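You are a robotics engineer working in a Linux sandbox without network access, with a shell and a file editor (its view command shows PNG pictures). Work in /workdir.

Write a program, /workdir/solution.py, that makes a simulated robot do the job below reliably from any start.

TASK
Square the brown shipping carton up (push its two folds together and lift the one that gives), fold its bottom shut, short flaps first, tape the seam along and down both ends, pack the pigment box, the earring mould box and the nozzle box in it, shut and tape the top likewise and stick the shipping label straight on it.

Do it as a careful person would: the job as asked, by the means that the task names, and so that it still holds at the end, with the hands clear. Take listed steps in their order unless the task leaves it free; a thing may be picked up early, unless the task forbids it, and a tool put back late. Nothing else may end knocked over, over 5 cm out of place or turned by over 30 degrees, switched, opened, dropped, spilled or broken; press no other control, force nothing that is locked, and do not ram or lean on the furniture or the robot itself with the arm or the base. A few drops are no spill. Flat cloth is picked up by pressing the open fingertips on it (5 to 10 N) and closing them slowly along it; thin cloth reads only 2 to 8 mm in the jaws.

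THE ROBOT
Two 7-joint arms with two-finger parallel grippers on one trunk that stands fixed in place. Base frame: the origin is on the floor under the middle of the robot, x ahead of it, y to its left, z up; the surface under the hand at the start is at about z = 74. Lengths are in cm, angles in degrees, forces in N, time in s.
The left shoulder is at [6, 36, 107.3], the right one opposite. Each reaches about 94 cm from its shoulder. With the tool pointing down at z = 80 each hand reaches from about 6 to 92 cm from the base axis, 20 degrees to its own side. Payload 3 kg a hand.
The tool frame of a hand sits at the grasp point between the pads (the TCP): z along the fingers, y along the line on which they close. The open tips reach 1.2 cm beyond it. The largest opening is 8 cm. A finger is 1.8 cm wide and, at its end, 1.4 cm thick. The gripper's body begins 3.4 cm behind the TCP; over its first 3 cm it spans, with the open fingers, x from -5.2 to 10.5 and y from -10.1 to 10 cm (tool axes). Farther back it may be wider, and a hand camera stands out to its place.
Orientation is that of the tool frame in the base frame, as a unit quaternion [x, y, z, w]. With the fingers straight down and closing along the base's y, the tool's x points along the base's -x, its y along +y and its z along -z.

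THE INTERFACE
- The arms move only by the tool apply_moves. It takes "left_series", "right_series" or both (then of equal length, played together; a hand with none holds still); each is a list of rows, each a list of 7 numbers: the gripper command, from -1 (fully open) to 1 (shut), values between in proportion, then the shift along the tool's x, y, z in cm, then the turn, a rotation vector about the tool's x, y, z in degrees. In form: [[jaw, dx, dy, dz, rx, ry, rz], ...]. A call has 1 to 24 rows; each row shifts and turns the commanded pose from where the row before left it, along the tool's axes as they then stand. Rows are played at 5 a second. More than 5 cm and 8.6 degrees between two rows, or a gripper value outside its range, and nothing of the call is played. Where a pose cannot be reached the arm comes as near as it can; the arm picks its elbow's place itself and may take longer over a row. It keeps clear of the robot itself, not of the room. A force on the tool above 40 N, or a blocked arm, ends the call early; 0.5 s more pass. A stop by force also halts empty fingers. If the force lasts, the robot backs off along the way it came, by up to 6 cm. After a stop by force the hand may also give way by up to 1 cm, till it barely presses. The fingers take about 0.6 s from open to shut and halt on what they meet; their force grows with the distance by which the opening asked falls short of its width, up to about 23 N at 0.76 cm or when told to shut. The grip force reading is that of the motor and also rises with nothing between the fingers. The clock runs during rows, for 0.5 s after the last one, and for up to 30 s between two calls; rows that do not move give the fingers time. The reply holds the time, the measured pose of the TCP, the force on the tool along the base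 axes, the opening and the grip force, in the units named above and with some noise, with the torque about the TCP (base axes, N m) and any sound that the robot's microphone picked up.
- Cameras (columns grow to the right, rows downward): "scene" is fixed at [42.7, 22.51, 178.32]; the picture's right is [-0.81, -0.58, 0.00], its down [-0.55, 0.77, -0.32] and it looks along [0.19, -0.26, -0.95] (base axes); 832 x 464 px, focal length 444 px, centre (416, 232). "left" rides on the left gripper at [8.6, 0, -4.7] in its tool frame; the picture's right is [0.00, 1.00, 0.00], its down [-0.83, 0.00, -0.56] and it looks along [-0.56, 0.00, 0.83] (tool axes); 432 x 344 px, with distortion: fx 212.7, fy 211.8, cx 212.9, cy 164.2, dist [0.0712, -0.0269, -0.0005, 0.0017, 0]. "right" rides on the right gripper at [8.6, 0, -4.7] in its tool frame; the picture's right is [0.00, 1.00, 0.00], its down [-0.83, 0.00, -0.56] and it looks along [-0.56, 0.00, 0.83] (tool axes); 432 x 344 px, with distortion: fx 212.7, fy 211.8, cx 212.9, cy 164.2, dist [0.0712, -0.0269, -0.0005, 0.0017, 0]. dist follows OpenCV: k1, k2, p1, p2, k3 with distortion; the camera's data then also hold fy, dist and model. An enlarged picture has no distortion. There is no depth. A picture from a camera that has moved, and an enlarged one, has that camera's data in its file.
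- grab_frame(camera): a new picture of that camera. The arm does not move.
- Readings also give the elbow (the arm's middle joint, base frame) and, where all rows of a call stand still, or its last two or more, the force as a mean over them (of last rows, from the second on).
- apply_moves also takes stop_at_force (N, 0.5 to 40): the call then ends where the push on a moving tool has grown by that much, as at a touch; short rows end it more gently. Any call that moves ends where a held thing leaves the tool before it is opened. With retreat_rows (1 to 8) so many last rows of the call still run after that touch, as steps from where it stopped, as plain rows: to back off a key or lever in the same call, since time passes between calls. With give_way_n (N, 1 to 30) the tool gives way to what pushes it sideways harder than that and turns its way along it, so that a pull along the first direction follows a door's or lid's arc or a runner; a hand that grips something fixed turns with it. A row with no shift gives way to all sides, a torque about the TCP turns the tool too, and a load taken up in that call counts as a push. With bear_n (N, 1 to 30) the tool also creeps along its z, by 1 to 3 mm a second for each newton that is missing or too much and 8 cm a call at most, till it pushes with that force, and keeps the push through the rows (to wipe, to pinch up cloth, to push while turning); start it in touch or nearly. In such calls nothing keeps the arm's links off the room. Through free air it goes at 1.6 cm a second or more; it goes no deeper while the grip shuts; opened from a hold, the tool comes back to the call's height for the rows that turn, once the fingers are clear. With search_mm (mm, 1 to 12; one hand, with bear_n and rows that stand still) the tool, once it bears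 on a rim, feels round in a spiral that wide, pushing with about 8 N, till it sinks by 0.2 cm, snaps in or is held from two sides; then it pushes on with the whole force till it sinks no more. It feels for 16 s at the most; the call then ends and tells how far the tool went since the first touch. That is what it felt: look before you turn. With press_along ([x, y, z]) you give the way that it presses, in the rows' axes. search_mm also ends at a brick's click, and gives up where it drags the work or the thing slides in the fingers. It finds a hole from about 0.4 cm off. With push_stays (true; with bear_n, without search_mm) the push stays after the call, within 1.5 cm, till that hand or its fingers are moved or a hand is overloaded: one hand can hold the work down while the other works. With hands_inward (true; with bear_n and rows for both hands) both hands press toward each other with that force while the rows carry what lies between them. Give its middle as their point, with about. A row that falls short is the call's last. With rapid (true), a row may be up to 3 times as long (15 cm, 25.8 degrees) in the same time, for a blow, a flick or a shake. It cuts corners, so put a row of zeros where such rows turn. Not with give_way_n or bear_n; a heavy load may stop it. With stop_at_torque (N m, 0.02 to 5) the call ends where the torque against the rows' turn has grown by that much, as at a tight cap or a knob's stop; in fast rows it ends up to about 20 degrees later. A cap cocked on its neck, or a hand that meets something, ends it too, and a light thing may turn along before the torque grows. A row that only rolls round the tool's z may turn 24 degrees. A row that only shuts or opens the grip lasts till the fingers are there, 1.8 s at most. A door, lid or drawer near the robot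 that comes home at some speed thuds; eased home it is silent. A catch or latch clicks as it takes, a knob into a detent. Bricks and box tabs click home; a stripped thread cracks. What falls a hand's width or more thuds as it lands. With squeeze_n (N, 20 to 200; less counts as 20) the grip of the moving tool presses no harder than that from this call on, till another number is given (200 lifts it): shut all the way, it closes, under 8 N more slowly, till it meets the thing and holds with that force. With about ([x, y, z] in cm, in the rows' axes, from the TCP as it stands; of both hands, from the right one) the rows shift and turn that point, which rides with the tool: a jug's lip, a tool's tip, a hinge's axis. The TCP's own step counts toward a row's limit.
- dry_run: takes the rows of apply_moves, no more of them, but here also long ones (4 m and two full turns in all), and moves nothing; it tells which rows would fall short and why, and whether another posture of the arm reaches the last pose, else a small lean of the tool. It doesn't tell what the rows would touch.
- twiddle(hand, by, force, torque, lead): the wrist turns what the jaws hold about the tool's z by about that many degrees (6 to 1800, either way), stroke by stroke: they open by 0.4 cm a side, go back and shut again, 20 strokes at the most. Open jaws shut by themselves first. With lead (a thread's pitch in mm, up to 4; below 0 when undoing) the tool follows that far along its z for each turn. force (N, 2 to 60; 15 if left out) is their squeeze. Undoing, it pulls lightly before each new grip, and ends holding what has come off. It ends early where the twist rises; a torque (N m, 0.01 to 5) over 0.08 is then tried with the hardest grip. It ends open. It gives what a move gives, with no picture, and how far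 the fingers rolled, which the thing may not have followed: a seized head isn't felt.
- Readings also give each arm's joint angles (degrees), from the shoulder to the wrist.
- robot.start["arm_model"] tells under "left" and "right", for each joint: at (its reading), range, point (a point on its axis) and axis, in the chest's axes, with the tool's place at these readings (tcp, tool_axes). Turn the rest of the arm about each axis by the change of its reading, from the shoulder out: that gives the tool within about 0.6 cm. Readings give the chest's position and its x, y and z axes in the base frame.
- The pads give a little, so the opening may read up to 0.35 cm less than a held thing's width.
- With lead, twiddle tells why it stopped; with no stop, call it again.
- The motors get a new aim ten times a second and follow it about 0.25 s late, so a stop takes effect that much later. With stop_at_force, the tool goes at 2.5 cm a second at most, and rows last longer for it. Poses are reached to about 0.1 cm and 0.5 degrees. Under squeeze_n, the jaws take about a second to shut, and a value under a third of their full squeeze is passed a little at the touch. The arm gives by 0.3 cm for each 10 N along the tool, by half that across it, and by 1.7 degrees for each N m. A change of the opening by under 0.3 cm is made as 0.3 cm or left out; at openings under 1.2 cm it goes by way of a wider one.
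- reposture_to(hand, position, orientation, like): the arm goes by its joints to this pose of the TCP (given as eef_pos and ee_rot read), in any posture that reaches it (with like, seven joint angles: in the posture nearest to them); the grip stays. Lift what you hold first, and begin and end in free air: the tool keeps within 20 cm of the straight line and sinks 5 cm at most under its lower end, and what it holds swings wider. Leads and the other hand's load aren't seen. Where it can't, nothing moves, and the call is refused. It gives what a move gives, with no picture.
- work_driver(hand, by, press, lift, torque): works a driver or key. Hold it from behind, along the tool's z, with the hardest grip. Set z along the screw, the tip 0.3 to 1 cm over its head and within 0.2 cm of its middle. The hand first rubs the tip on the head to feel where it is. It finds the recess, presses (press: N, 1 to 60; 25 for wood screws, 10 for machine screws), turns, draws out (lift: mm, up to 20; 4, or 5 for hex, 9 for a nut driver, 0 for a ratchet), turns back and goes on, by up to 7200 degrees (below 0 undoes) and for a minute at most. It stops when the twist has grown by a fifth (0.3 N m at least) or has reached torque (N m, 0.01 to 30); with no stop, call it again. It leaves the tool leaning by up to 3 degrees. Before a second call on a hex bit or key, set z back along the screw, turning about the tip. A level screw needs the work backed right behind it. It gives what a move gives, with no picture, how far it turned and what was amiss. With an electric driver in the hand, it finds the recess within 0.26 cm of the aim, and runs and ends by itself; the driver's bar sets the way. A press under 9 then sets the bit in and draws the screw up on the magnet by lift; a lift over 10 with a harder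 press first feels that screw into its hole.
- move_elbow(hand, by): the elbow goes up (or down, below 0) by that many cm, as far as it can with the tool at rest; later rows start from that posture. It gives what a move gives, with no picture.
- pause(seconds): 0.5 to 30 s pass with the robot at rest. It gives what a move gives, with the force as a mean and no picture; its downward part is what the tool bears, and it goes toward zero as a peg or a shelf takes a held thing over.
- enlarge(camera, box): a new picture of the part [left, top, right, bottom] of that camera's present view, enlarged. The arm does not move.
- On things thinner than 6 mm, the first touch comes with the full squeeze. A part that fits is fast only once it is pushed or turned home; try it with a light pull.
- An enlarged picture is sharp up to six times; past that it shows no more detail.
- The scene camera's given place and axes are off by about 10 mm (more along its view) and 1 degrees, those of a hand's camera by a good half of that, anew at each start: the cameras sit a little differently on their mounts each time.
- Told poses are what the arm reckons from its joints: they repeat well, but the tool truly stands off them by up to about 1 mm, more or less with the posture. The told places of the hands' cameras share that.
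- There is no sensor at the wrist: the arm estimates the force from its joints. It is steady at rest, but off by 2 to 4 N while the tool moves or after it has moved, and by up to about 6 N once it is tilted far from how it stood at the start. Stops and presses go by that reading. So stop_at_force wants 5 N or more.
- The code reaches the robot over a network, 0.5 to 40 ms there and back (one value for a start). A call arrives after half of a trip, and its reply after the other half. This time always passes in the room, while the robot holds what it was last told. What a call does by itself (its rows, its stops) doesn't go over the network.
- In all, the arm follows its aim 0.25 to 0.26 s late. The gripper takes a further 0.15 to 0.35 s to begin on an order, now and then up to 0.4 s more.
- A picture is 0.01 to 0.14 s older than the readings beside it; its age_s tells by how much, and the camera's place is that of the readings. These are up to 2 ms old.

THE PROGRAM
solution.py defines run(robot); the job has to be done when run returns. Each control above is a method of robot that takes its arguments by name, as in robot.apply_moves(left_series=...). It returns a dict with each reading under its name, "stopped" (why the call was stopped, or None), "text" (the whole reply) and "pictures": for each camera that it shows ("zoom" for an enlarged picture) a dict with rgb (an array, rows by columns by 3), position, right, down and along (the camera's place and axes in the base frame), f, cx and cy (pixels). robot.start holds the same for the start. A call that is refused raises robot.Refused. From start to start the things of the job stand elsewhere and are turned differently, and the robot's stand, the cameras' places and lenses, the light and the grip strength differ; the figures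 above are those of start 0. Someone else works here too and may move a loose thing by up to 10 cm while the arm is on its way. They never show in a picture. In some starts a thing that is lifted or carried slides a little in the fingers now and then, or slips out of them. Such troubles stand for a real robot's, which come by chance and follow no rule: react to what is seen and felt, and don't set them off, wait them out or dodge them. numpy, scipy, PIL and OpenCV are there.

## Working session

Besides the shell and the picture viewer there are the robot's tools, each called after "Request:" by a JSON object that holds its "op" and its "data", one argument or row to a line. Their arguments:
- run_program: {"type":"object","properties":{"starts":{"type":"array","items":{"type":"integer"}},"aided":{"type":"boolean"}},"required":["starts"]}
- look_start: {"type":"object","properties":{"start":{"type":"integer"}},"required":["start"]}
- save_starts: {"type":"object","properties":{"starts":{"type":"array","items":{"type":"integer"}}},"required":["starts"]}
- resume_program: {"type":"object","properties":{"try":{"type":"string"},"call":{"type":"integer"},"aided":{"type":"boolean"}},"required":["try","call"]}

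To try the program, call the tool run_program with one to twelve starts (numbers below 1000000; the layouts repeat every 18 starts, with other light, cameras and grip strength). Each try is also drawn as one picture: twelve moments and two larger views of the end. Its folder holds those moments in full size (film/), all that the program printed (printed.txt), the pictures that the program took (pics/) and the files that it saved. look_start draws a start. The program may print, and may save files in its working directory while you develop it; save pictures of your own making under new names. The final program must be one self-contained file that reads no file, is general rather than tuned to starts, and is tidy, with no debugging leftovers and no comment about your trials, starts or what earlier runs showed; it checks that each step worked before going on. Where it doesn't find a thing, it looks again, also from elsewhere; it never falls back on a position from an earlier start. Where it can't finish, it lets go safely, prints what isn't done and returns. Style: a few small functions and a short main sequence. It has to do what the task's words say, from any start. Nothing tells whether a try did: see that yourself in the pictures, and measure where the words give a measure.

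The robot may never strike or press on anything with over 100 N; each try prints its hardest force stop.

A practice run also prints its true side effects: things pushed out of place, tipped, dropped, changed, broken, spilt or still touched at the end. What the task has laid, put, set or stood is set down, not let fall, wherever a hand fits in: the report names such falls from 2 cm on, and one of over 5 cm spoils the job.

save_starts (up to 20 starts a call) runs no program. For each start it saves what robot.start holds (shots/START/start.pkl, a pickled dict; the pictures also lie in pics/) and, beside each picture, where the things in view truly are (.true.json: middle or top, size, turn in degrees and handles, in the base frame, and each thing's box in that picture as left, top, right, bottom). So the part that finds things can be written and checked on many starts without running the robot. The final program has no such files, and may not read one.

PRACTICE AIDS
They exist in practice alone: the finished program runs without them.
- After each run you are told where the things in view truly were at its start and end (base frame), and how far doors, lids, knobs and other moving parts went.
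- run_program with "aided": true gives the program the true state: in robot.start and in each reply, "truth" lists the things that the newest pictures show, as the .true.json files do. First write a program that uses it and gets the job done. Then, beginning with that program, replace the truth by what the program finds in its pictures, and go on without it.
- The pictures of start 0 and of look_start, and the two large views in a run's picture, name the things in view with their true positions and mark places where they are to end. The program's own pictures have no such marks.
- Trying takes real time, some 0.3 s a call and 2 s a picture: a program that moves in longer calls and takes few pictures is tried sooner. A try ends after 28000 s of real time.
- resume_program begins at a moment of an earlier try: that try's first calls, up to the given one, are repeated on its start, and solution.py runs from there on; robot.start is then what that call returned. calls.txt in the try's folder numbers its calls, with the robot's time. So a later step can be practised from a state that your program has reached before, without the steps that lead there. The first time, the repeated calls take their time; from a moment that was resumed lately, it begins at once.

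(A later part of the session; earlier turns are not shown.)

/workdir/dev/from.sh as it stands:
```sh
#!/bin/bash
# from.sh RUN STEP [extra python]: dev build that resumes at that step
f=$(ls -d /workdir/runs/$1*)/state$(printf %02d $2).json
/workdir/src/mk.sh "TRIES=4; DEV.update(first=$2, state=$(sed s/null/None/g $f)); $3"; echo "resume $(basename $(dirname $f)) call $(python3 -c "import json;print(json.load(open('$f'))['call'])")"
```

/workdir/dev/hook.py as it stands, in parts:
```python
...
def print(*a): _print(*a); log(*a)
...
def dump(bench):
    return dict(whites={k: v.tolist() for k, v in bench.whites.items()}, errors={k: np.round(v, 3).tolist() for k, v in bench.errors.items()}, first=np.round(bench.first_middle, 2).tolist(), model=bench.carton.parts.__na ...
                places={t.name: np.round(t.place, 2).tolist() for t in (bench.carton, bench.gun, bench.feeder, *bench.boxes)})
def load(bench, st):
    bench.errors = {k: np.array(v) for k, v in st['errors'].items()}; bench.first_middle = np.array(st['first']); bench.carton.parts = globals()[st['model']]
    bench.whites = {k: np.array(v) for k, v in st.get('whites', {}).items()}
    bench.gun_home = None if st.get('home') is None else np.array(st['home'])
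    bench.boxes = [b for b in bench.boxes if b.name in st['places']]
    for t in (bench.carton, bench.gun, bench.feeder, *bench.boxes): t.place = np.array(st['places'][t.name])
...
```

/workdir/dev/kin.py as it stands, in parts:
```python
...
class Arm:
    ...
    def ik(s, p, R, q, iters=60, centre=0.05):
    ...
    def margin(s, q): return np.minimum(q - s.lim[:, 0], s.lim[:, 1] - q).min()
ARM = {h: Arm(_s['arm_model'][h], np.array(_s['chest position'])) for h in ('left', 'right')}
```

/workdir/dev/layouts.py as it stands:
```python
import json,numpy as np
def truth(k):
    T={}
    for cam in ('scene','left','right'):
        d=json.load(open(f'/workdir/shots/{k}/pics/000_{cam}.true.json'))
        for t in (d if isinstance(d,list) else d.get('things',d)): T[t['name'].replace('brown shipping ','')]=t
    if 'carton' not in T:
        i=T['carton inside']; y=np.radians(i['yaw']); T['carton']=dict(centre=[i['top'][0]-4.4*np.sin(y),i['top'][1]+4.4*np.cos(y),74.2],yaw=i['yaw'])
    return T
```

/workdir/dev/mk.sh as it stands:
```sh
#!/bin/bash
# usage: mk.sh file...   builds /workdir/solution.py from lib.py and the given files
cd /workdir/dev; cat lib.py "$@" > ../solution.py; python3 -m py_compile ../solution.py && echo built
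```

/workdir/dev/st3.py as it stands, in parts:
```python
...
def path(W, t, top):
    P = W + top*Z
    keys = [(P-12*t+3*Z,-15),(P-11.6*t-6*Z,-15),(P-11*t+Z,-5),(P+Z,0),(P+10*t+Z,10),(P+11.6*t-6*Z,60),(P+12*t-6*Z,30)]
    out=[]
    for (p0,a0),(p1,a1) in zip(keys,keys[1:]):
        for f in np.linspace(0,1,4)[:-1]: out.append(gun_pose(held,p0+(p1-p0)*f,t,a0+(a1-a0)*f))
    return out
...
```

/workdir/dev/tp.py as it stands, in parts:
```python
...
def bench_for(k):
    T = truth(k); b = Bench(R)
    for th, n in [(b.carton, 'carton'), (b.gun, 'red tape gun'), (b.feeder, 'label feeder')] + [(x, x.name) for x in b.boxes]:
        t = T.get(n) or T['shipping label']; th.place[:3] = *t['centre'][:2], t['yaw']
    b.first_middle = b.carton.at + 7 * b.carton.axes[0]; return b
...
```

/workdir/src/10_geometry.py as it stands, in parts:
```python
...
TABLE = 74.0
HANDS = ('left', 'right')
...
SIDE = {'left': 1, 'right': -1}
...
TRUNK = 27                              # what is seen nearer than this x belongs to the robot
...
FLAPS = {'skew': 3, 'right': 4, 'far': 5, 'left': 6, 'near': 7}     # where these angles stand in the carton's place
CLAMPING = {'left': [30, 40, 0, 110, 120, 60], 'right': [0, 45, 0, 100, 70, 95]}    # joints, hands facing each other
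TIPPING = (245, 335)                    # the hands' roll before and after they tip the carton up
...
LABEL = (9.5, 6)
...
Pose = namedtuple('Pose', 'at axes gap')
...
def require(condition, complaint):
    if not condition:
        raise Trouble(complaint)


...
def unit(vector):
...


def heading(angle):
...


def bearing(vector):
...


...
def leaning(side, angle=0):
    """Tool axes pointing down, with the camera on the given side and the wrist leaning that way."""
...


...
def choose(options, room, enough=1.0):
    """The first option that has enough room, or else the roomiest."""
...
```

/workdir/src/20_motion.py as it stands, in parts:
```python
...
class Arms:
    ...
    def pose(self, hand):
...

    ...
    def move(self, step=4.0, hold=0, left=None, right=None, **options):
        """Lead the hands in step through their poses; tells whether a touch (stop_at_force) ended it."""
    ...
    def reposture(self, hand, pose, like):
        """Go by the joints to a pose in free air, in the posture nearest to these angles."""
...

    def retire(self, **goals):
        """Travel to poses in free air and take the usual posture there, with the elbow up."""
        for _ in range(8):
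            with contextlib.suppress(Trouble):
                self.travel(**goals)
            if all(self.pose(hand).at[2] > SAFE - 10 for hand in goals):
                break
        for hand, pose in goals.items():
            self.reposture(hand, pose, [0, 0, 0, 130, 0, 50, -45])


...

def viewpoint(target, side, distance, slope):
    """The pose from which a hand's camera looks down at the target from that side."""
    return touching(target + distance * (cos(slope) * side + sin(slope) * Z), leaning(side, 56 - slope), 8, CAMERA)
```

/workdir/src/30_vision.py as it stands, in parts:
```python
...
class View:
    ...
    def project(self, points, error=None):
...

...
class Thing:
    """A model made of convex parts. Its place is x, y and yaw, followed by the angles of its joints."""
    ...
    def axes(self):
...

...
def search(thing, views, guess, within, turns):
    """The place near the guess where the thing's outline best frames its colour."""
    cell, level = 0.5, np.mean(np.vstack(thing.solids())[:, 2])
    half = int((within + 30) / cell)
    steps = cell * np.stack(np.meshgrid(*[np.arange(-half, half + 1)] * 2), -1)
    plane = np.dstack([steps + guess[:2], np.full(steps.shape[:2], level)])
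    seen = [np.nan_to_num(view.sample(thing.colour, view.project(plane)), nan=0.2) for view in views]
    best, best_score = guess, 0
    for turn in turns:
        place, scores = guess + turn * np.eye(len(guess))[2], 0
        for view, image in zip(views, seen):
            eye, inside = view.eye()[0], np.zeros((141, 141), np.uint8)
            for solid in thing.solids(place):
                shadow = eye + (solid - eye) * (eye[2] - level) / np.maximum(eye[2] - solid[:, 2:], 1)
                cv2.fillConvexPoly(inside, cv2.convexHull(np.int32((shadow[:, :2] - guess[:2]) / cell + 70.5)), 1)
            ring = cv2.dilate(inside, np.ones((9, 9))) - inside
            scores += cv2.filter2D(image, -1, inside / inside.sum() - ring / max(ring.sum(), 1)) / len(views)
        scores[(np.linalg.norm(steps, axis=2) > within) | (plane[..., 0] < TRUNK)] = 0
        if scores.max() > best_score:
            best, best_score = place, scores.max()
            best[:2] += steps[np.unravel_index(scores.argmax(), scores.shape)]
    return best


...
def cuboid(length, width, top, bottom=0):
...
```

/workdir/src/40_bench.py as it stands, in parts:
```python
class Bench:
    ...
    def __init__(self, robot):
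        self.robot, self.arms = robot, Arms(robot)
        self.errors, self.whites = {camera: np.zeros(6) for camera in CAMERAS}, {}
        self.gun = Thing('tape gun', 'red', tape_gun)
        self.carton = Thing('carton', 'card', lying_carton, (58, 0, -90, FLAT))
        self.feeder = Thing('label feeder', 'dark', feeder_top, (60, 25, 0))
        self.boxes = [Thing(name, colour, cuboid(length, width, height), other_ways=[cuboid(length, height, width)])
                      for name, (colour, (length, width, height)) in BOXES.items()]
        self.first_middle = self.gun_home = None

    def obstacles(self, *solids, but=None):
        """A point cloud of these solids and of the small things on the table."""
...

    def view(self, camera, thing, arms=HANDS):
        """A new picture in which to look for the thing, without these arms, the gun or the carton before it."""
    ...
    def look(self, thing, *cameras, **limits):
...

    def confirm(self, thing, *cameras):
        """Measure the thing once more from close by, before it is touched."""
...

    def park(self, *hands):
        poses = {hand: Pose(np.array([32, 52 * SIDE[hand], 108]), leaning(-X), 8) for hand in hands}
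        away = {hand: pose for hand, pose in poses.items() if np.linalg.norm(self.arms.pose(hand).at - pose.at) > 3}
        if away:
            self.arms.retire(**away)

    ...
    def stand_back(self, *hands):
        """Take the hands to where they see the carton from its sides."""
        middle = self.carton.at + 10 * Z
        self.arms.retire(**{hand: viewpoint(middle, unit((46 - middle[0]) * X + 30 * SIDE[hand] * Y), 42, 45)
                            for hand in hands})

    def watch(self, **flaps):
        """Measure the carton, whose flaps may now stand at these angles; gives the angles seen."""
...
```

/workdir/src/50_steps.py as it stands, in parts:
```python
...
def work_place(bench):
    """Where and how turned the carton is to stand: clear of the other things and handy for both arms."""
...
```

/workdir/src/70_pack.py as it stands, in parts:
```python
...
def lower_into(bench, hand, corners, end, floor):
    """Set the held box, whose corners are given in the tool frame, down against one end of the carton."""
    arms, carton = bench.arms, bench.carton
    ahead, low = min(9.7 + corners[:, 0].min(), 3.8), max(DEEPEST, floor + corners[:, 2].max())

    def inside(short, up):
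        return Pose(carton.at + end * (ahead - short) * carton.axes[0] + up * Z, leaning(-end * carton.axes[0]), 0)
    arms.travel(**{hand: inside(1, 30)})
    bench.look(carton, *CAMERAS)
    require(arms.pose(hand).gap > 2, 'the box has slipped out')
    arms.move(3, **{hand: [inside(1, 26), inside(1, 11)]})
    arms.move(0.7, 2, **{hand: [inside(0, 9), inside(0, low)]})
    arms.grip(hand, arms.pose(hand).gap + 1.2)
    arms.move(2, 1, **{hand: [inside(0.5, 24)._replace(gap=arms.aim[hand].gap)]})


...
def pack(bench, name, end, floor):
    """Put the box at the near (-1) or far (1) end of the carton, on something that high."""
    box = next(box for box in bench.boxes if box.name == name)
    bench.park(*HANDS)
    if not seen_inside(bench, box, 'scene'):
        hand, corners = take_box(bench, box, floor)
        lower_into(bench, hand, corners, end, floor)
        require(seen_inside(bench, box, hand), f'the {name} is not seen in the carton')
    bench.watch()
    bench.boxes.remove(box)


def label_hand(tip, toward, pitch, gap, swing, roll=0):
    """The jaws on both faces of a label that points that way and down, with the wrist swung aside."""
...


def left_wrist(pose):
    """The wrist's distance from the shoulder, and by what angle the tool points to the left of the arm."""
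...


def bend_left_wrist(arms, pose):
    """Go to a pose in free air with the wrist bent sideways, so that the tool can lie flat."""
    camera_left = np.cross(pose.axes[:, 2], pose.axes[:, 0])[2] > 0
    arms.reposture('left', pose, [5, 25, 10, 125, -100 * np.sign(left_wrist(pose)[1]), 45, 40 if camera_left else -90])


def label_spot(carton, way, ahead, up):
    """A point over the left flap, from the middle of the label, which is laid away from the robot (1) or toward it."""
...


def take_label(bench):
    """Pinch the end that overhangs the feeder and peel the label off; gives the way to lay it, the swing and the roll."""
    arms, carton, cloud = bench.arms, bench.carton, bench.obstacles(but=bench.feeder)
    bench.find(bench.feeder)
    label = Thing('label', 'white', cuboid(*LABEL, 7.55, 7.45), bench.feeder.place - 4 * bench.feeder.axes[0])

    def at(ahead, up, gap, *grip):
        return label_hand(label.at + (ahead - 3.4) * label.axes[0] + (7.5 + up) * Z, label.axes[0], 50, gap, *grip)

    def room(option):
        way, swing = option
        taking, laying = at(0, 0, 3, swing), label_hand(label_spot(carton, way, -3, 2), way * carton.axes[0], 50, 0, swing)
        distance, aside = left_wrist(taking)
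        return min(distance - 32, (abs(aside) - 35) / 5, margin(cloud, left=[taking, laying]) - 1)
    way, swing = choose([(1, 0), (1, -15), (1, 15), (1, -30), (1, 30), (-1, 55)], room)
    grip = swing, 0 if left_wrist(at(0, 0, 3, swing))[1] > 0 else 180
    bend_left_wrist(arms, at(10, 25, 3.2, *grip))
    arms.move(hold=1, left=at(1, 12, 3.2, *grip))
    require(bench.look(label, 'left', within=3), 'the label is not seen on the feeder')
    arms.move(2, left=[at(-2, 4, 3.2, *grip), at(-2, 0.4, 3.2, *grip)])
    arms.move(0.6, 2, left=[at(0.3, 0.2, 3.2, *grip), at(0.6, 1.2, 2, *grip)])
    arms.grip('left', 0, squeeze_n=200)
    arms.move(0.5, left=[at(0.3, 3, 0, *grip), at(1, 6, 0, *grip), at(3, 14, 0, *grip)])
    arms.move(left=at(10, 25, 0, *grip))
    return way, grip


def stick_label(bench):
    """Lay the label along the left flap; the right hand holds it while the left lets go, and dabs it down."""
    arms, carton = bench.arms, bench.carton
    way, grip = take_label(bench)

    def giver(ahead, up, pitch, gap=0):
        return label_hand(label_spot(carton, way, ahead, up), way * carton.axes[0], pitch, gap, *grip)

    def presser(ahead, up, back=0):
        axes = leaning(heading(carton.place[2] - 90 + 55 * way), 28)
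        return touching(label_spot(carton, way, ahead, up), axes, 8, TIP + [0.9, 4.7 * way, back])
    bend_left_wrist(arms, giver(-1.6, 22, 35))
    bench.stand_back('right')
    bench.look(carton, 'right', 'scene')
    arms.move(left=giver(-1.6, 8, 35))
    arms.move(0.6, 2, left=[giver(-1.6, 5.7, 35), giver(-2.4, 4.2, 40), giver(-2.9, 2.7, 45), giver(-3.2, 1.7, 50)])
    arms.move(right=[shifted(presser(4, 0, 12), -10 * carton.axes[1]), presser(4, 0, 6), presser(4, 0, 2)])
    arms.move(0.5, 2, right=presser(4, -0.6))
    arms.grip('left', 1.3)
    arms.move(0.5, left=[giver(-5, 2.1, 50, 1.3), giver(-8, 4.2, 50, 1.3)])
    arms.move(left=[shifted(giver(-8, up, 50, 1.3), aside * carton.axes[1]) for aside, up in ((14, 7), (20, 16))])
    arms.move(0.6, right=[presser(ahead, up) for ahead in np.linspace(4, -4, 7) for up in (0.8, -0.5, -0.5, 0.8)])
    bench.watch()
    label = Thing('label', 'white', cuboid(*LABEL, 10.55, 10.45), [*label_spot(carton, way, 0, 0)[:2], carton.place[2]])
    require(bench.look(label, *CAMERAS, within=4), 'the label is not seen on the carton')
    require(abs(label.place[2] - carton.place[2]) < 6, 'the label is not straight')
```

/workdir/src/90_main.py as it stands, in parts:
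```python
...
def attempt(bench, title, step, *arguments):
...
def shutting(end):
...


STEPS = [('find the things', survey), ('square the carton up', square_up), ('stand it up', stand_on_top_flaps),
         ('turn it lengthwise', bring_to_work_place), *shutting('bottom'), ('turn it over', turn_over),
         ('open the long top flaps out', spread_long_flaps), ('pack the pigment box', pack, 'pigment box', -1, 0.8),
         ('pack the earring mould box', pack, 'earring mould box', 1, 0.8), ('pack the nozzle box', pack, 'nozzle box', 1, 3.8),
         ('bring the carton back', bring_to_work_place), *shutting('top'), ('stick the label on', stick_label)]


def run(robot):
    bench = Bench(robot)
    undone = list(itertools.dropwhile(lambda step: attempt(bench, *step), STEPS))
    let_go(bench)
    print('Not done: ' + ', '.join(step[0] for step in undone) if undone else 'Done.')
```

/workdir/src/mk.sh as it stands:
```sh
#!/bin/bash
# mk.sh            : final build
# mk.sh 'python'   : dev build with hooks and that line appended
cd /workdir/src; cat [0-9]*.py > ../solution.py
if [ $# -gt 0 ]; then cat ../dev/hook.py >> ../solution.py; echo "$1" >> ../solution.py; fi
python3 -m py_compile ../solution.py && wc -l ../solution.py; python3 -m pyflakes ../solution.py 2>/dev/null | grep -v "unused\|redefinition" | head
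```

View /tmp/a.png

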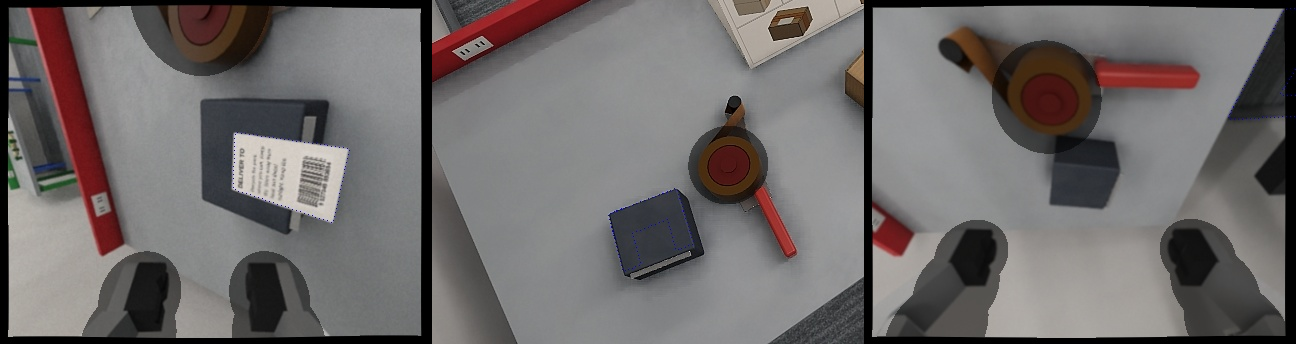

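```bash
cd /workdir && src/mk.sh "TRIES=3" && cat > dev/tw4.py <<'EOF'
import sys; sys.path.insert(0,'/workdir/dev'); sys.path.insert(0,'/workdir')
from tp import *
from kin import ARM
from multiprocessing import Pool
A=ARM['left']
def follow(poses,like):
    q=np.array(like,float); m=999; qs=[]
    for i,p in enumerate(poses):
        q,e=A.ik(p.at,p.axes,q,iters=100 if i==0 else 25,centre=0.03); m=min(m,A.margin(q) if e<2e-3 else -1); qs.append(q)
    return m,qs
def setup(k):
    b=bench_for(k); t=truth(k)['shipping label']; c=np.array([*t['centre'][:2],TABLE]); yaw=(t['yaw']+90+90)%180-90; toward=heading(yaw)
    b.feeder.place=np.array([*(c+4*toward)[:2],yaw]); b.boxes=[]; W=work_place(b); carton=b.carton; carton.parts=carton_on_bottom; carton.place=np.array([*W,90,90,90,90,90])
    return b,c,toward,carton
def one(k):
    b,c,toward,carton=setup(k); cloud=b.obstacles(but=b.feeder)
    def room(o):
        way,swing=o; taking=label_hand(c-3.4*toward+7.5*Z,toward,50,3,swing); laying=label_hand(label_spot(carton,way,-3,2),way*carton.axes[0],50,0,swing)
        d,a=left_wrist(taking); return min(d-32,(abs(a)-35)/5,margin(cloud,left=[taking,laying])-1)
    way,swing=choose([(1,0),(1,-15),(1,15),(1,-30),(1,30),(-1,55)],room); a=left_wrist(label_hand(c-3.4*toward+7.5*Z,toward,50,3,swing))[1]
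    o='%2d yaw %3.0f way %2d swing %3d room %4.1f aside %3.0f'%(k,bearing(toward),way,swing,room((way,swing)),a)
    for roll in (0,180):
        T=[label_hand(c+(x-3.4)*toward+(7.5+u)*Z,toward,50,3,swing,roll) for x,u in ((10,25),(1,12),(-2,4),(-2,.4),(.6,1.2),(1,6),(3,14),(10,25))]
        L=[label_hand(label_spot(carton,way,x,u),way*carton.axes[0],p,0,swing,roll) for x,u,p in ((-1.6,22,35),(-1.6,8,35),(-3.2,1.7,50),(-8,4.2,50))]
        o+='\n     roll %3d'%roll
        for P in (T,L):
            s=-100*np.sign(left_wrist(P[0])[1]); m,qs=max((follow(P,[5,25,10,125,s,45,j]) for j in (-130,-40,40,130)),key=lambda r:r[0]); o+=' | m%3.0f %s J7 %d..%d'%(m,np.round(qs[0]).astype(int),min(q[6] for q in qs),max(q[6] for q in qs))
    return o
if __name__=='__main__':
    print(A.lim.T)
    for o in Pool(2).map(one,range(18)): print(o)
EOF
python3 dev/tw4.py
```

```text
1304 ../solution.py
[[-164.  -99. -164.    6. -164.  -33. -209.]
 [ 164.   99.  164.  174.  164.  179.  119.]]
 0 yaw -28 way  1 swing   0 room  1.7 aside -44
     roll   0 | m -1 [   1    9   -4  118   49   26 -160] J7 -208..-159 | m 58 [ 36  25  28  96 -72  74  23] J7 23..35
     roll 180 | m 44 [  2   9  -4 118  49  26  20] J7 -45..20 | m 52 [  33   26   32   96  -73   75 -157] J7 -156..-144
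 1 yaw  12 way -1 swing  55 room  5.8 aside 120
     roll   0 | m 15 [ 13 -17  16 146 -56  83  -4] J7 -3..38 | m 10 [ 19   9  28 122 107  37 109] J7 66..109
     roll 180 | m 15 [  11  -17   18  146  -56   82 -184] J7 -184..-140 | m 39 [ 20   9  28 122 107  37 -71] J7 -112..-70
 2 yaw -12 way  1 swing -15 room  2.6 aside -48
     roll   0 | m -1 [   3   -6   -2  135   58   26 -155] J7 -208..-145 | m 63 [ 30  17  28 108 -80  53  29] J7 29..45
     roll 180 | m 25 [ -7  -6   7 135  60  27  24] J7 -45..24 | m 58 [  27   18   31  108  -81   54 -151] J7 -150..-135
 3 yaw   4 way  1 swing  15 room  2.1 aside  45
     roll   0 | m 43 [ -3  11  12 114 -56  31 -28] J7 -28..31 | m 45 [ 44  40  25  73 -71  89  12] J7 12..23
     roll 180 | m  3 [ 76  28 -71 119  -2  18 116] J7 83..116 | m 42 [  41   41   31   73  -75   91 -167] J7 -167..-156
 4 yaw  26 way  1 swing  15 room  5.2 aside  61
     roll   0 | m 42 [ -9  10  10 114 -56  40 -19] J7 -18..30 | m 50 [ 42  35  26  80 -68  93  18] J7 18..29
     roll 180 | m 10 [  -9   10   10  114  -56   40 -199] J7 -198..-149 | m 48 [  39   36   32   80  -70   95 -161] J7 -161..-150
 5 yaw  13 way  1 swing  15 room  4.1 aside  56
     roll   0 | m 45 [ -2  13  12 111 -56  38 -22] J7 -22..28 | m 49 [ 42  36  26  79 -69  92  17] J7 16..27
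     roll 180 | m  7 [  -5   13   15  110  -57   38 -202] J7 -202..-151 | m 46 [  38   37   31   79  -71   94 -163] J7 -162..-151
 6 yaw  13 way  1 swing  15 room  2.4 aside  56
     roll   0 | m 55 [ -4  23  17  97 -57  43 -24] J7 -24..21 | m 39 [ 47  46  23  63 -74  85   5] J7 5..15
     roll 180 | m  5 [  -5   23   19   97  -58   44 -204] J7 -203..-158 | m 35 [  44   48   30   62  -78   87 -174] J7 -174..-163
 7 yaw  37 way  1 swing   0 room  3.5 aside  52
     roll   0 | m 20 [ -3 -14  -1 143 -55  26 -12] J7 -13..60 | m 59 [ 35  24  28  98 -72  73  23] J7 23..36
     roll 180 | m 17 [   2  -14   -6  143  -56   26 -191] J7 -191..-119 | m 53 [  32   25   32   98  -73   74 -156] J7 -156..-143
 8 yaw  32 way  1 swing   0 room  4.8 aside  59
     roll   0 | m 25 [  1 -10   7 138 -53  30  -8] J7 -8..55 | m 55 [ 38  28  27  92 -73  72  20] J7 20..32
     roll 180 | m 21 [   5  -10    2  138  -54   30 -187] J7 -187..-124 | m 50 [  34   29   32   92  -75   74 -159] J7 -159..-146
 9 yaw   7 way  1 swing  30 room  1.7 aside  79
     roll   0 | m 15 [  1 -16  13 143 -61  45 -15] J7 -15..37 | m 37 [ 51  50  22  55 -67 113  11] J7 10..21
     roll 180 | m 14 [   5  -16    9  143  -62   46 -195] J7 -195..-142 | m 37 [  49   50   25   55  -69  114 -169] J7 -168..-158
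10 yaw  -4 way  1 swing -30 room  3.3 aside -51
     roll   0 | m -1 [   4   -3    1  131   71   31 -157] J7 -208..-155 | m 51 [ 37  19  16 106 -94  31  37] J7 37..57
     roll 180 | m 26 [ -3  -3   8 131  71  32  23] J7 -36..23 | m 49 [  29   20   24  106  -96   33 -143] J7 -143..-123
11 yaw -27 way  1 swing -15 room  6.1 aside -66
     roll   0 | m -1 [  -1   11   -3  112   54   43 -163] J7 -208..-162 | m 63 [ 30  17  27 108 -80  53  29] J7 29..45
     roll 180 | m 44 [ -1  11  -3 112  54  43  17] J7 -29..16 | m 58 [  27   18   31  108  -81   54 -151] J7 -150..-134
12 yaw -12 way  1 swing -15 room  1.6 aside -43
     roll   0 | m -1 [   5   -3   -1  132   58   24 -152] J7 -208..-146 | m 64 [ 30  17  29 109 -78  57  31] J7 30..46
     roll 180 | m 29 [ -4  -3   8 132  58  24  28] J7 -45..27 | m 60 [  28   17   32  109  -79   57 -149] J7 -149..-133
13 yaw  19 way  1 swing  15 room  6.1 aside  67
     roll   0 | m 34 [ -2   1  14 124 -56  41 -14] J7 -14..35 | m 47 [ 44  38  26  75 -69  92  16] J7 15..26
     roll 180 | m 15 [  -1    1   13  124  -56   41 -194] J7 -194..-144 | m 45 [  41   40   31   75  -73   94 -164] J7 -163..-153
14 yaw  23 way  1 swing   0 room  1.7 aside  44
     roll   0 | m 52 [ -1  17  11 106 -49  31 -21] J7 -21..36 | m 49 [ 43  35  25  82 -75  70  16] J7 15..27
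     roll 180 | m  9 [  -8   18   18  106  -52   32 -199] J7 -199..-143 | m 45 [  38   36   32   82  -79   73 -164] J7 -163..-152
15 yaw   3 way  1 swing -30 room  1.6 aside -63
     roll   0 | m -1 [  -3  -15   -6  144   68   35 -160] J7 -208..-155 | m 51 [ 27  12  25 116 -94  36  41] J7 41..63
     roll 180 | m 14 [ -1 -15  -8 144  67  35  20] J7 -39..20 | m 51 [  28   12   25  116  -94   36 -139] J7 -138..-115
16 yaw  38 way  1 swing   0 room  4.9 aside  60
     roll   0 | m 51 [ -6  14  15 109 -53  40  -7] J7 -7..38 | m 53 [ 42  31  28  88 -73  76  21] J7 20..32
     roll 180 | m 22 [  -6   14   16  109  -53   40 -187] J7 -187..-141 | m 50 [  38   32   33   87  -76   78 -159] J7 -158..-147
17 yaw  -4 way  1 swing -30 room  3.0 aside -80
     roll   0 | m -1 [  -8  -17   -9  144   62   46 -165] J7 -208..-163 | m 52 [ 25  11  38 119 -86  52  44] J7 44..67
     roll 180 | m 14 [-17 -16  -1 144  64  48  14] J7 -38..14 | m 55 [  34   10   28  119  -85   50 -136] J7 -135..-112
```

```bash
cd /workdir && python3 - <<'EOF'
import sys; sys.path.insert(0,'dev'); from ed import sub
sub('30','''    best, best_score = guess, 0
''','''    pictured = np.any([np.all(abs(view.project(plane) - view.middle) < view.middle - 20, 2) for view in views], 0)
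    allowed = pictured & (np.linalg.norm(steps, axis=2) <= within) & (plane[..., 0] > TRUNK)
    best, best_score = guess, 0
''')
sub('30','''        scores[(np.linalg.norm(steps, axis=2) > within) | (plane[..., 0] < TRUNK)] = 0''','''        scores *= allowed''')
sub('70','''    camera_left = np.cross(pose.axes[:, 2], pose.axes[:, 0])[2] > 0
    arms.reposture('left', pose, [5, 25, 10, 125, -100 * np.sign(left_wrist(pose)[1]), 45, 40 if camera_left else -90])
''','''    arms.reposture('left', pose, [15, 10, 15, 120, -65 * np.sign(left_wrist(pose)[1]), 50, -20])
''')
sub('70','''peel the label off; gives the way to lay it, the swing and the roll."""''','''peel the label off, in a grip in which it can be laid, too."""''')
sub('70','''at(1, 6, 0, *grip), at(3, 14, 0, *grip)])
    arms.move(left=at(10, 25, 0, *grip))
    return way, grip
''','''at(1, 6, 0, *grip), at(3, 14, 0, *grip)])
    arms.move(left=at(4, 18, 0, *grip))
    arms.reposture('left', parked('left')._replace(gap=0), UPRIGHT)
    require(not bench.look(label, 'scene', within=1), 'the label stayed on the feeder')
    bench.label_grip = way, grip
''')
sub('70','''    arms, carton = bench.arms, bench.carton
    way, grip = take_label(bench)
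''','''    arms, carton, (way, grip) = bench.arms, bench.carton, bench.label_grip
''')
sub('70','''    bend_left_wrist(arms, giver(-1.6, 22, 35))
''','''    arms.grip('left', 0)
    bend_left_wrist(arms, giver(-1.6, 22, 35))
''')
sub('40','''        poses = {hand: Pose(np.array([32, 52 * SIDE[hand], 108]), leaning(-X), 8) for hand in hands}
        away = {hand: pose for hand, pose in poses.items() if np.linalg.norm(self.arms.pose(hand).at - pose.at) > 3}
''','''        away = {hand: parked(hand) for hand in hands if np.linalg.norm(self.arms.pose(hand).at - parked(hand).at) > 3}
''')
sub('40','self.first_middle = self.gun_home = None','self.first_middle = self.gun_home = self.label_grip = None')
sub('20','''def viewpoint(''','''def parked(hand):
    return Pose(np.array([32, 52 * SIDE[hand], 108]), leaning(-X), 8)


def viewpoint(''')
sub('20','[0, 0, 0, 130, 0, 50, -45])','UPRIGHT)')
sub('10','''CLAMPING =''','''UPRIGHT = [0, 0, 0, 130, 0, 50, -45]    # joints, elbow up and tool down
CLAMPING =''')
sub('90',"""*shutting('top'), ('stick the label on', stick_label)]""","""*shutting('top'),
         ('take the label', take_label), ('stick the label on', stick_label)]""")
sub('dev/hook.py','''    return dict(whites=''','''    return dict(label=bench.label_grip, whites=''')
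sub('dev/hook.py','''    bench.whites = {''','''    bench.label_grip = st.get('label'); bench.whites = {''')
EOF
dev/from.sh 080 21
```

```text
1312 ../solution.py
resume 080_start2 call 487
```

Request:
{"op": "resume_program", "data": {
  "try": "080_start2",
  "call": 487,
  "aided": true
}}

```text
start 2: the program ran to its end; ended at 970 s after 52 calls; force stops 0; side effects: earring mould box was let fall 3 cm into its place; picture: runs/081_start2/film.png
truly, at the start (base frame, cm): brown shipping carton middle [53.4, -7.5, 74.2], turned -101.0 degrees; pigment box middle [73.8, -23.8, 75.7], turned 79.0 degrees; brown shipping carton inside top [49.0, -6.6, 81.3], turned -101.0 degrees; earring mould box middle [62.1, -42.8, 75.5], turned 155.0 degrees; nozzle box middle [72.6, -8.6, 75.4], turned 115.0 degrees; shipping label middle [57.3, 35.4, 81.5], turned -102.0 degrees; red tape gun middle [60.6, 17.7, 76.9], turned -5.0 degrees; label feeder middle [60.8, 34.7, 77.7], turned -102.0 degrees; brown shipping carton left bottom flap middle [45.9, -2.9, 74.8], turned to 0.0 degrees (shut 90.0, open 0.0); brown shipping carton left wall middle [54.0, -4.5, 74.8], turned to 2.0 degrees (shut 90.0, open 0.0); brown shipping carton back wall middle [50.6, -21.2, 75.1], turned to 178.0 degrees (shut 90.0, open 0.0); brown shipping carton front bottom flap middle [44.9, -5.7, 74.2], turned to 0.0 degrees (shut 90.0, open 0.0); brown shipping carton back top flap middle [59.0, -22.9, 75.1], turned to 0.0 degrees (shut 90.0, open 0.0); brown shipping carton left top flap middle [62.0, -6.1, 74.8], turned to 0.0 degrees (shut 90.0, open 0.0); brown shipping carton back bottom flap middle [42.1, -19.5, 75.1], turned to 0.0 degrees (shut 90.0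, open 0.0); brown shipping carton front top flap middle [61.8, -9.2, 74.2], turned to 0.0 degrees (shut 90.0, open 0.0)
truly, at the end (base frame, cm): brown shipping carton middle [56.8, -10.5, 79.2], turned 15.0 degrees; shipping label middle [55.2, -15.7, 84.5], turned -80.0 degrees
truly, parts that move: brown shipping carton left bottom flap turns from 90 (shut) to 0 (open) degrees: 0 at the start, 0 to 89.9 on the way, 89.7 at the end; brown shipping carton left wall turns from 90 (shut) to 0 (open) degrees: 2 at the start, 2 to 89.9 on the way, 89.9 at the end; brown shipping carton back wall turns from 90 (shut) to 0 (open) degrees: 178 at the start, 90.1 to 178 on the way, 90.1 at the end; brown shipping carton front bottom flap turns from 90 (shut) to 0 (open) degrees: 0 at the start, 0 to 90.2 on the way, 90 at the end; brown shipping carton back top flap turns from 90 (shut) to 0 (open) degrees: 0 at the start, -73.4 to 90.3 on the way, 90.2 at the end; brown shipping carton left top flap turns from 90 (shut) to 0 (open) degrees: 0 at the start, -0.4 to 108.9 on the way, 89.9 at the end; brown shipping carton back bottom flap turns from 90 (shut) to 0 (open) degrees: 0 at the start, 0 to 90.2 on the way, 90 at the end; brown shipping carton front top flap turns from 90 (shut) to 0 (open) degrees: 0 at the start, -74.5 to 90.7 on the way, 90.3 at the end
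Trying to stick the label on: it found no way there; nothing moved
FINISHED 534
```

```bash
cd /workdir; cat runs/081_start2/log.txt | cut -c1-200; cut -d'|' -f1 runs/081_start2/joints.txt | head -32
```

```text
== 21 take the label call 487 t 872
  L1 label f q0.71 [ 62  35 -12] err  
  L2 label q0.69 [ 57  35 -12] err [ 0.    0.1  -0.02] 
   . 494 grip:228 l[ 4 -1  9]
  L3 label q0.13 [ 57  35 -12] err [ 24.6  -16.4  -12.02] 
== 22 stick the label on call 499 t 894
Trying to stick the label on: it found no way there; nothing moved
  L4 carton q0.88 [ 59 -17  15  89  82  92  86  89] err [ 0.2   0.05 -0.  ] 
  L5 carton q0.83 [ 59 -17  15  89  81  92  84  89] err [ 0.08 -0.05  0.04] 
   . 515 stick_label:1152 l[3 0 4]
   . 517 stick_label:1154 r[-1 -2 11]
   . 518 grip:228 r[-1 -1 11]
   . 519 stick_label:1156 r[-1 -1 11]
   . 520 stick_label:1157 r[-1 -3 12]
  L6 carton q0.89 [ 59 -17  15  89  82  93  84  89] err [0.29 0.08 0.07] 
  L7 label q0.89 [ 55 -16   9] err [ 0.1   0.   -0.54] 
FINISHED 534
489 reposture:246 -15 -5 15 134 60 27 23 
490 take_label:1125 -12 -3 12 147 93 22 -13 
492 take_label:1127 -13 12 9 146 119 26 -47 
493 take_label:1128 -12 14 10 142 116 24 -43 
494 grip:228 -12 13 10 142 116 24 -42 
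495 take_label:1130 -12 -2 12 146 92 22 -12 
496 take_label:1130 -11 -4 12 146 87 22 -6 
497 take_label:1131 -12 -8 12 145 76 24 4 
498 reposture:246 -31 -46 0 157 0 68 -30 
500 grip:228 -31 -46 0 157 0 68 -30 
501 <lambda>:1171 -30 -46 0 155 0 71 -30 
502 travel:240 3 -4 32 119 9 54 -35 
503 reposture:246 19 -3 16 119 8 54 -34 
504 reposture:246 19 -3 16 119 8 54 -34 
508 grip:228 19 -3 16 119 8 54 -34 
509 reposture:246 26 16 28 109 -82 46 -152 
510 travel:240 27 16 29 109 -82 46 -152 
511 reposture:246 27 16 29 109 -82 46 -152 
514 stick_label:1151 30 30 26 109 -99 49 -135 
515 stick_label:1152 26 36 27 107 -91 39 -139 
516 stick_label:1153 26 36 27 107 -91 39 -139 
517 stick_label:1154 26 36 27 107 -91 39 -139 
518 grip:228 26 36 27 107 -91 39 -139 
519 stick_label:1156 28 31 30 111 -87 42 -138 
520 stick_label:1157 18 -14 24 150 -67 19 -155 
521 stick_label:1158 18 -14 24 150 -68 19 -155 
522 stick_label:1158 18 -14 24 150 -68 19 -155 
523 stick_label:1158 18 -14 24 150 -68 19 -155 
524 rise:235 25 -21 18 150 -51 22 -171 
525 travel:240 16 -6 20 124 5 49 -53 
526 travel:240 15 -3 20 119 8 54 -35 
527 reposture:246 15 -3 20 119 8 54 -35 
```

```bash
cd /workdir && python3 - <<'EOF'
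import sys; sys.path.insert(0,'dev'); from ed import sub
sub('20','''def parked(hand):
    return Pose(np.array([32, 52 * SIDE[hand], 108]), leaning(-X), 8)


''','')
sub('40','''        away = {hand: parked(hand) for hand in hands if np.linalg.norm(self.arms.pose(hand).at - parked(hand).at) > 3}
''','''        away = {hand: self.parked(hand) for hand in hands
                if np.linalg.norm(self.arms.pose(hand).at - self.parked(hand).at) > 3}
''')
sub('40','''    def park(self''','''    def parked(self, hand):
        return Pose(np.array([32, 52 * SIDE[hand], 108]), leaning(-X), self.waiting_gap[hand])

    def park(self''')
sub('40','''        self.arms.retire(**{hand: viewpoint(middle, unit((46 - middle[0]) * X + 30 * SIDE[hand] * Y), 42, 45)
                            for hand in hands})
''','''        sides = {hand: unit((46 - middle[0]) * X + 30 * SIDE[hand] * Y) for hand in hands}
        self.arms.retire(**{hand: viewpoint(middle, side, 42, 45)._replace(gap=self.waiting_gap[hand])
                            for hand, side in sides.items()})
''')
sub('40','''        self.first_middle =''','''        self.waiting_gap = {hand: 8 for hand in HANDS}
        self.first_middle =''')
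sub('70','''parked('left')._replace(gap=0), UPRIGHT)''','''bench.parked('left')._replace(gap=0), UPRIGHT)''')
sub('70','''    bench.label_grip = way, grip
''','''    bench.label_grip, bench.waiting_gap['left'] = (way, grip), 0
''')
sub('70','''    arms.grip('left', 0)
    bend_left_wrist(arms, giver(-1.6, 22, 35))
    bench.stand_back('right')
    bench.look(carton, 'right', 'scene')
    arms.move(left=giver(-1.6, 8, 35))
''','''    bench.watch()
    bend_left_wrist(arms, giver(-1.6, 22, 35))
    arms.move(hold=1, left=giver(-1.6, 8, 35))
    bench.confirm(carton, 'right', 'scene')
''')
sub('70','''    arms.grip('left', 1.3)
''','''    arms.grip('left', 1.3)
    bench.waiting_gap['left'] = 8
''')
sub('70','''    bench.watch()
    label = Thing('label', 'white', cuboid(*LABEL, 10.55, 10.45), [*label_spot(carton, way, 0, 0)[:2], carton.place[2]])
''','''

def check_label(bench):
    carton, (way, _) = bench.carton, bench.label_grip
    bench.watch()
    label = Thing('label', 'white', cuboid(*LABEL, 10.55, 10.45), [*label_spot(carton, way, 0, 0)[:2], carton.place[2]])
''')
sub('90',"""('stick the label on', stick_label)]""","""('stick the label on', stick_label), ('see it sit straight', check_label)]""")
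sub('90','''    undone = list(itertools.dropwhile(lambda step: attempt(bench, *step), STEPS))
''','''    undone = list(itertools.dropwhile(lambda step: attempt(bench, *step), STEPS))
    bench.waiting_gap['left'] = 8
''')
sub('dev/hook.py','''bench.label_grip = st.get('label');''','''bench.label_grip = st.get('label'); bench.waiting_gap['left'] = 0 if bench.label_grip else 8;''')
EOF
dev/from.sh 080 21
```

```text
1319 ../solution.py
resume 080_start2 call 487
```

Request:
{"op": "resume_program", "data": {
  "try": "080_start2",
  "call": 487,
  "aided": true
}}

```text
start 2: the program ran to its end; ended at 963 s after 46 calls; force stops 0; side effects: earring mould box was let fall 3 cm into its place; picture: runs/082_start2/film.png
truly, at the start (base frame, cm): brown shipping carton middle [53.4, -7.5, 74.2], turned -101.0 degrees; pigment box middle [73.8, -23.8, 75.7], turned 79.0 degrees; brown shipping carton inside top [49.0, -6.6, 81.3], turned -101.0 degrees; earring mould box middle [62.1, -42.8, 75.5], turned 155.0 degrees; nozzle box middle [72.6, -8.6, 75.4], turned 115.0 degrees; shipping label middle [57.3, 35.4, 81.5], turned -102.0 degrees; red tape gun middle [60.6, 17.7, 76.9], turned -5.0 degrees; label feeder middle [60.8, 34.7, 77.7], turned -102.0 degrees; brown shipping carton left bottom flap middle [45.9, -2.9, 74.8], turned to 0.0 degrees (shut 90.0, open 0.0); brown shipping carton left wall middle [54.0, -4.5, 74.8], turned to 2.0 degrees (shut 90.0, open 0.0); brown shipping carton back wall middle [50.6, -21.2, 75.1], turned to 178.0 degrees (shut 90.0, open 0.0); brown shipping carton front bottom flap middle [44.9, -5.7, 74.2], turned to 0.0 degrees (shut 90.0, open 0.0); brown shipping carton back top flap middle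 [59.0, -22.9, 75.1], turned to 0.0 degrees (shut 90.0, open 0.0); brown shipping carton left top flap middle [62.0, -6.1, 74.8], turned to 0.0 degrees (shut 90.0, open 0.0); brown shipping carton back bottom flap middle [42.1, -19.5, 75.1], turned to 0.0 degrees (shut 90.0, open 0.0); brown shipping carton front top flap middle [61.8, -9.2, 74.2], turned to 0.0 degrees (shut 90.0, open 0.0)
truly, at the end (base frame, cm): brown shipping carton middle [56.9, -10.3, 79.2], turned 15.0 degrees; shipping label middle [54.9, -15.3, 84.5], turned -73.0 degrees
truly, parts that move: brown shipping carton left bottom flap turns from 90 (shut) to 0 (open) degrees: 0 at the start, 0 to 0 on the way, 0 at the end; brown shipping carton left wall turns from 90 (shut) to 0 (open) degrees: 2 at the start, 2 to 89.9 on the way, 89.9 at the end; brown shipping carton back wall turns from 90 (shut) to 0 (open) degrees: 178 at the start, 90.1 to 178 on the way, 90.1 at the end; brown shipping carton front bottom flap turns from 90 (shut) to 0 (open) degrees: 0 at the start, 0 to 0 on the way, 0 at the end; brown shipping carton back top flap turns from 90 (shut) to 0 (open) degrees: 0 at the start, 0 to 90.3 on the way, 90.2 at the end; brown shipping carton left top flap turns from 90 (shut) to 0 (open) degrees: 0 at the start, 0 to 90 on the way, 89.9 at the end; brown shipping carton back bottom flap turns from 90 (shut) to 0 (open) degrees: 0 at the start, 0 to 0 on the way, 0 at the end; brown shipping carton front top flap turns from 90 (shut) to 0 (open) degrees: 0 at the start, 0 to 90.3 on the way, 90.3 at the end
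FINISHED 529
```

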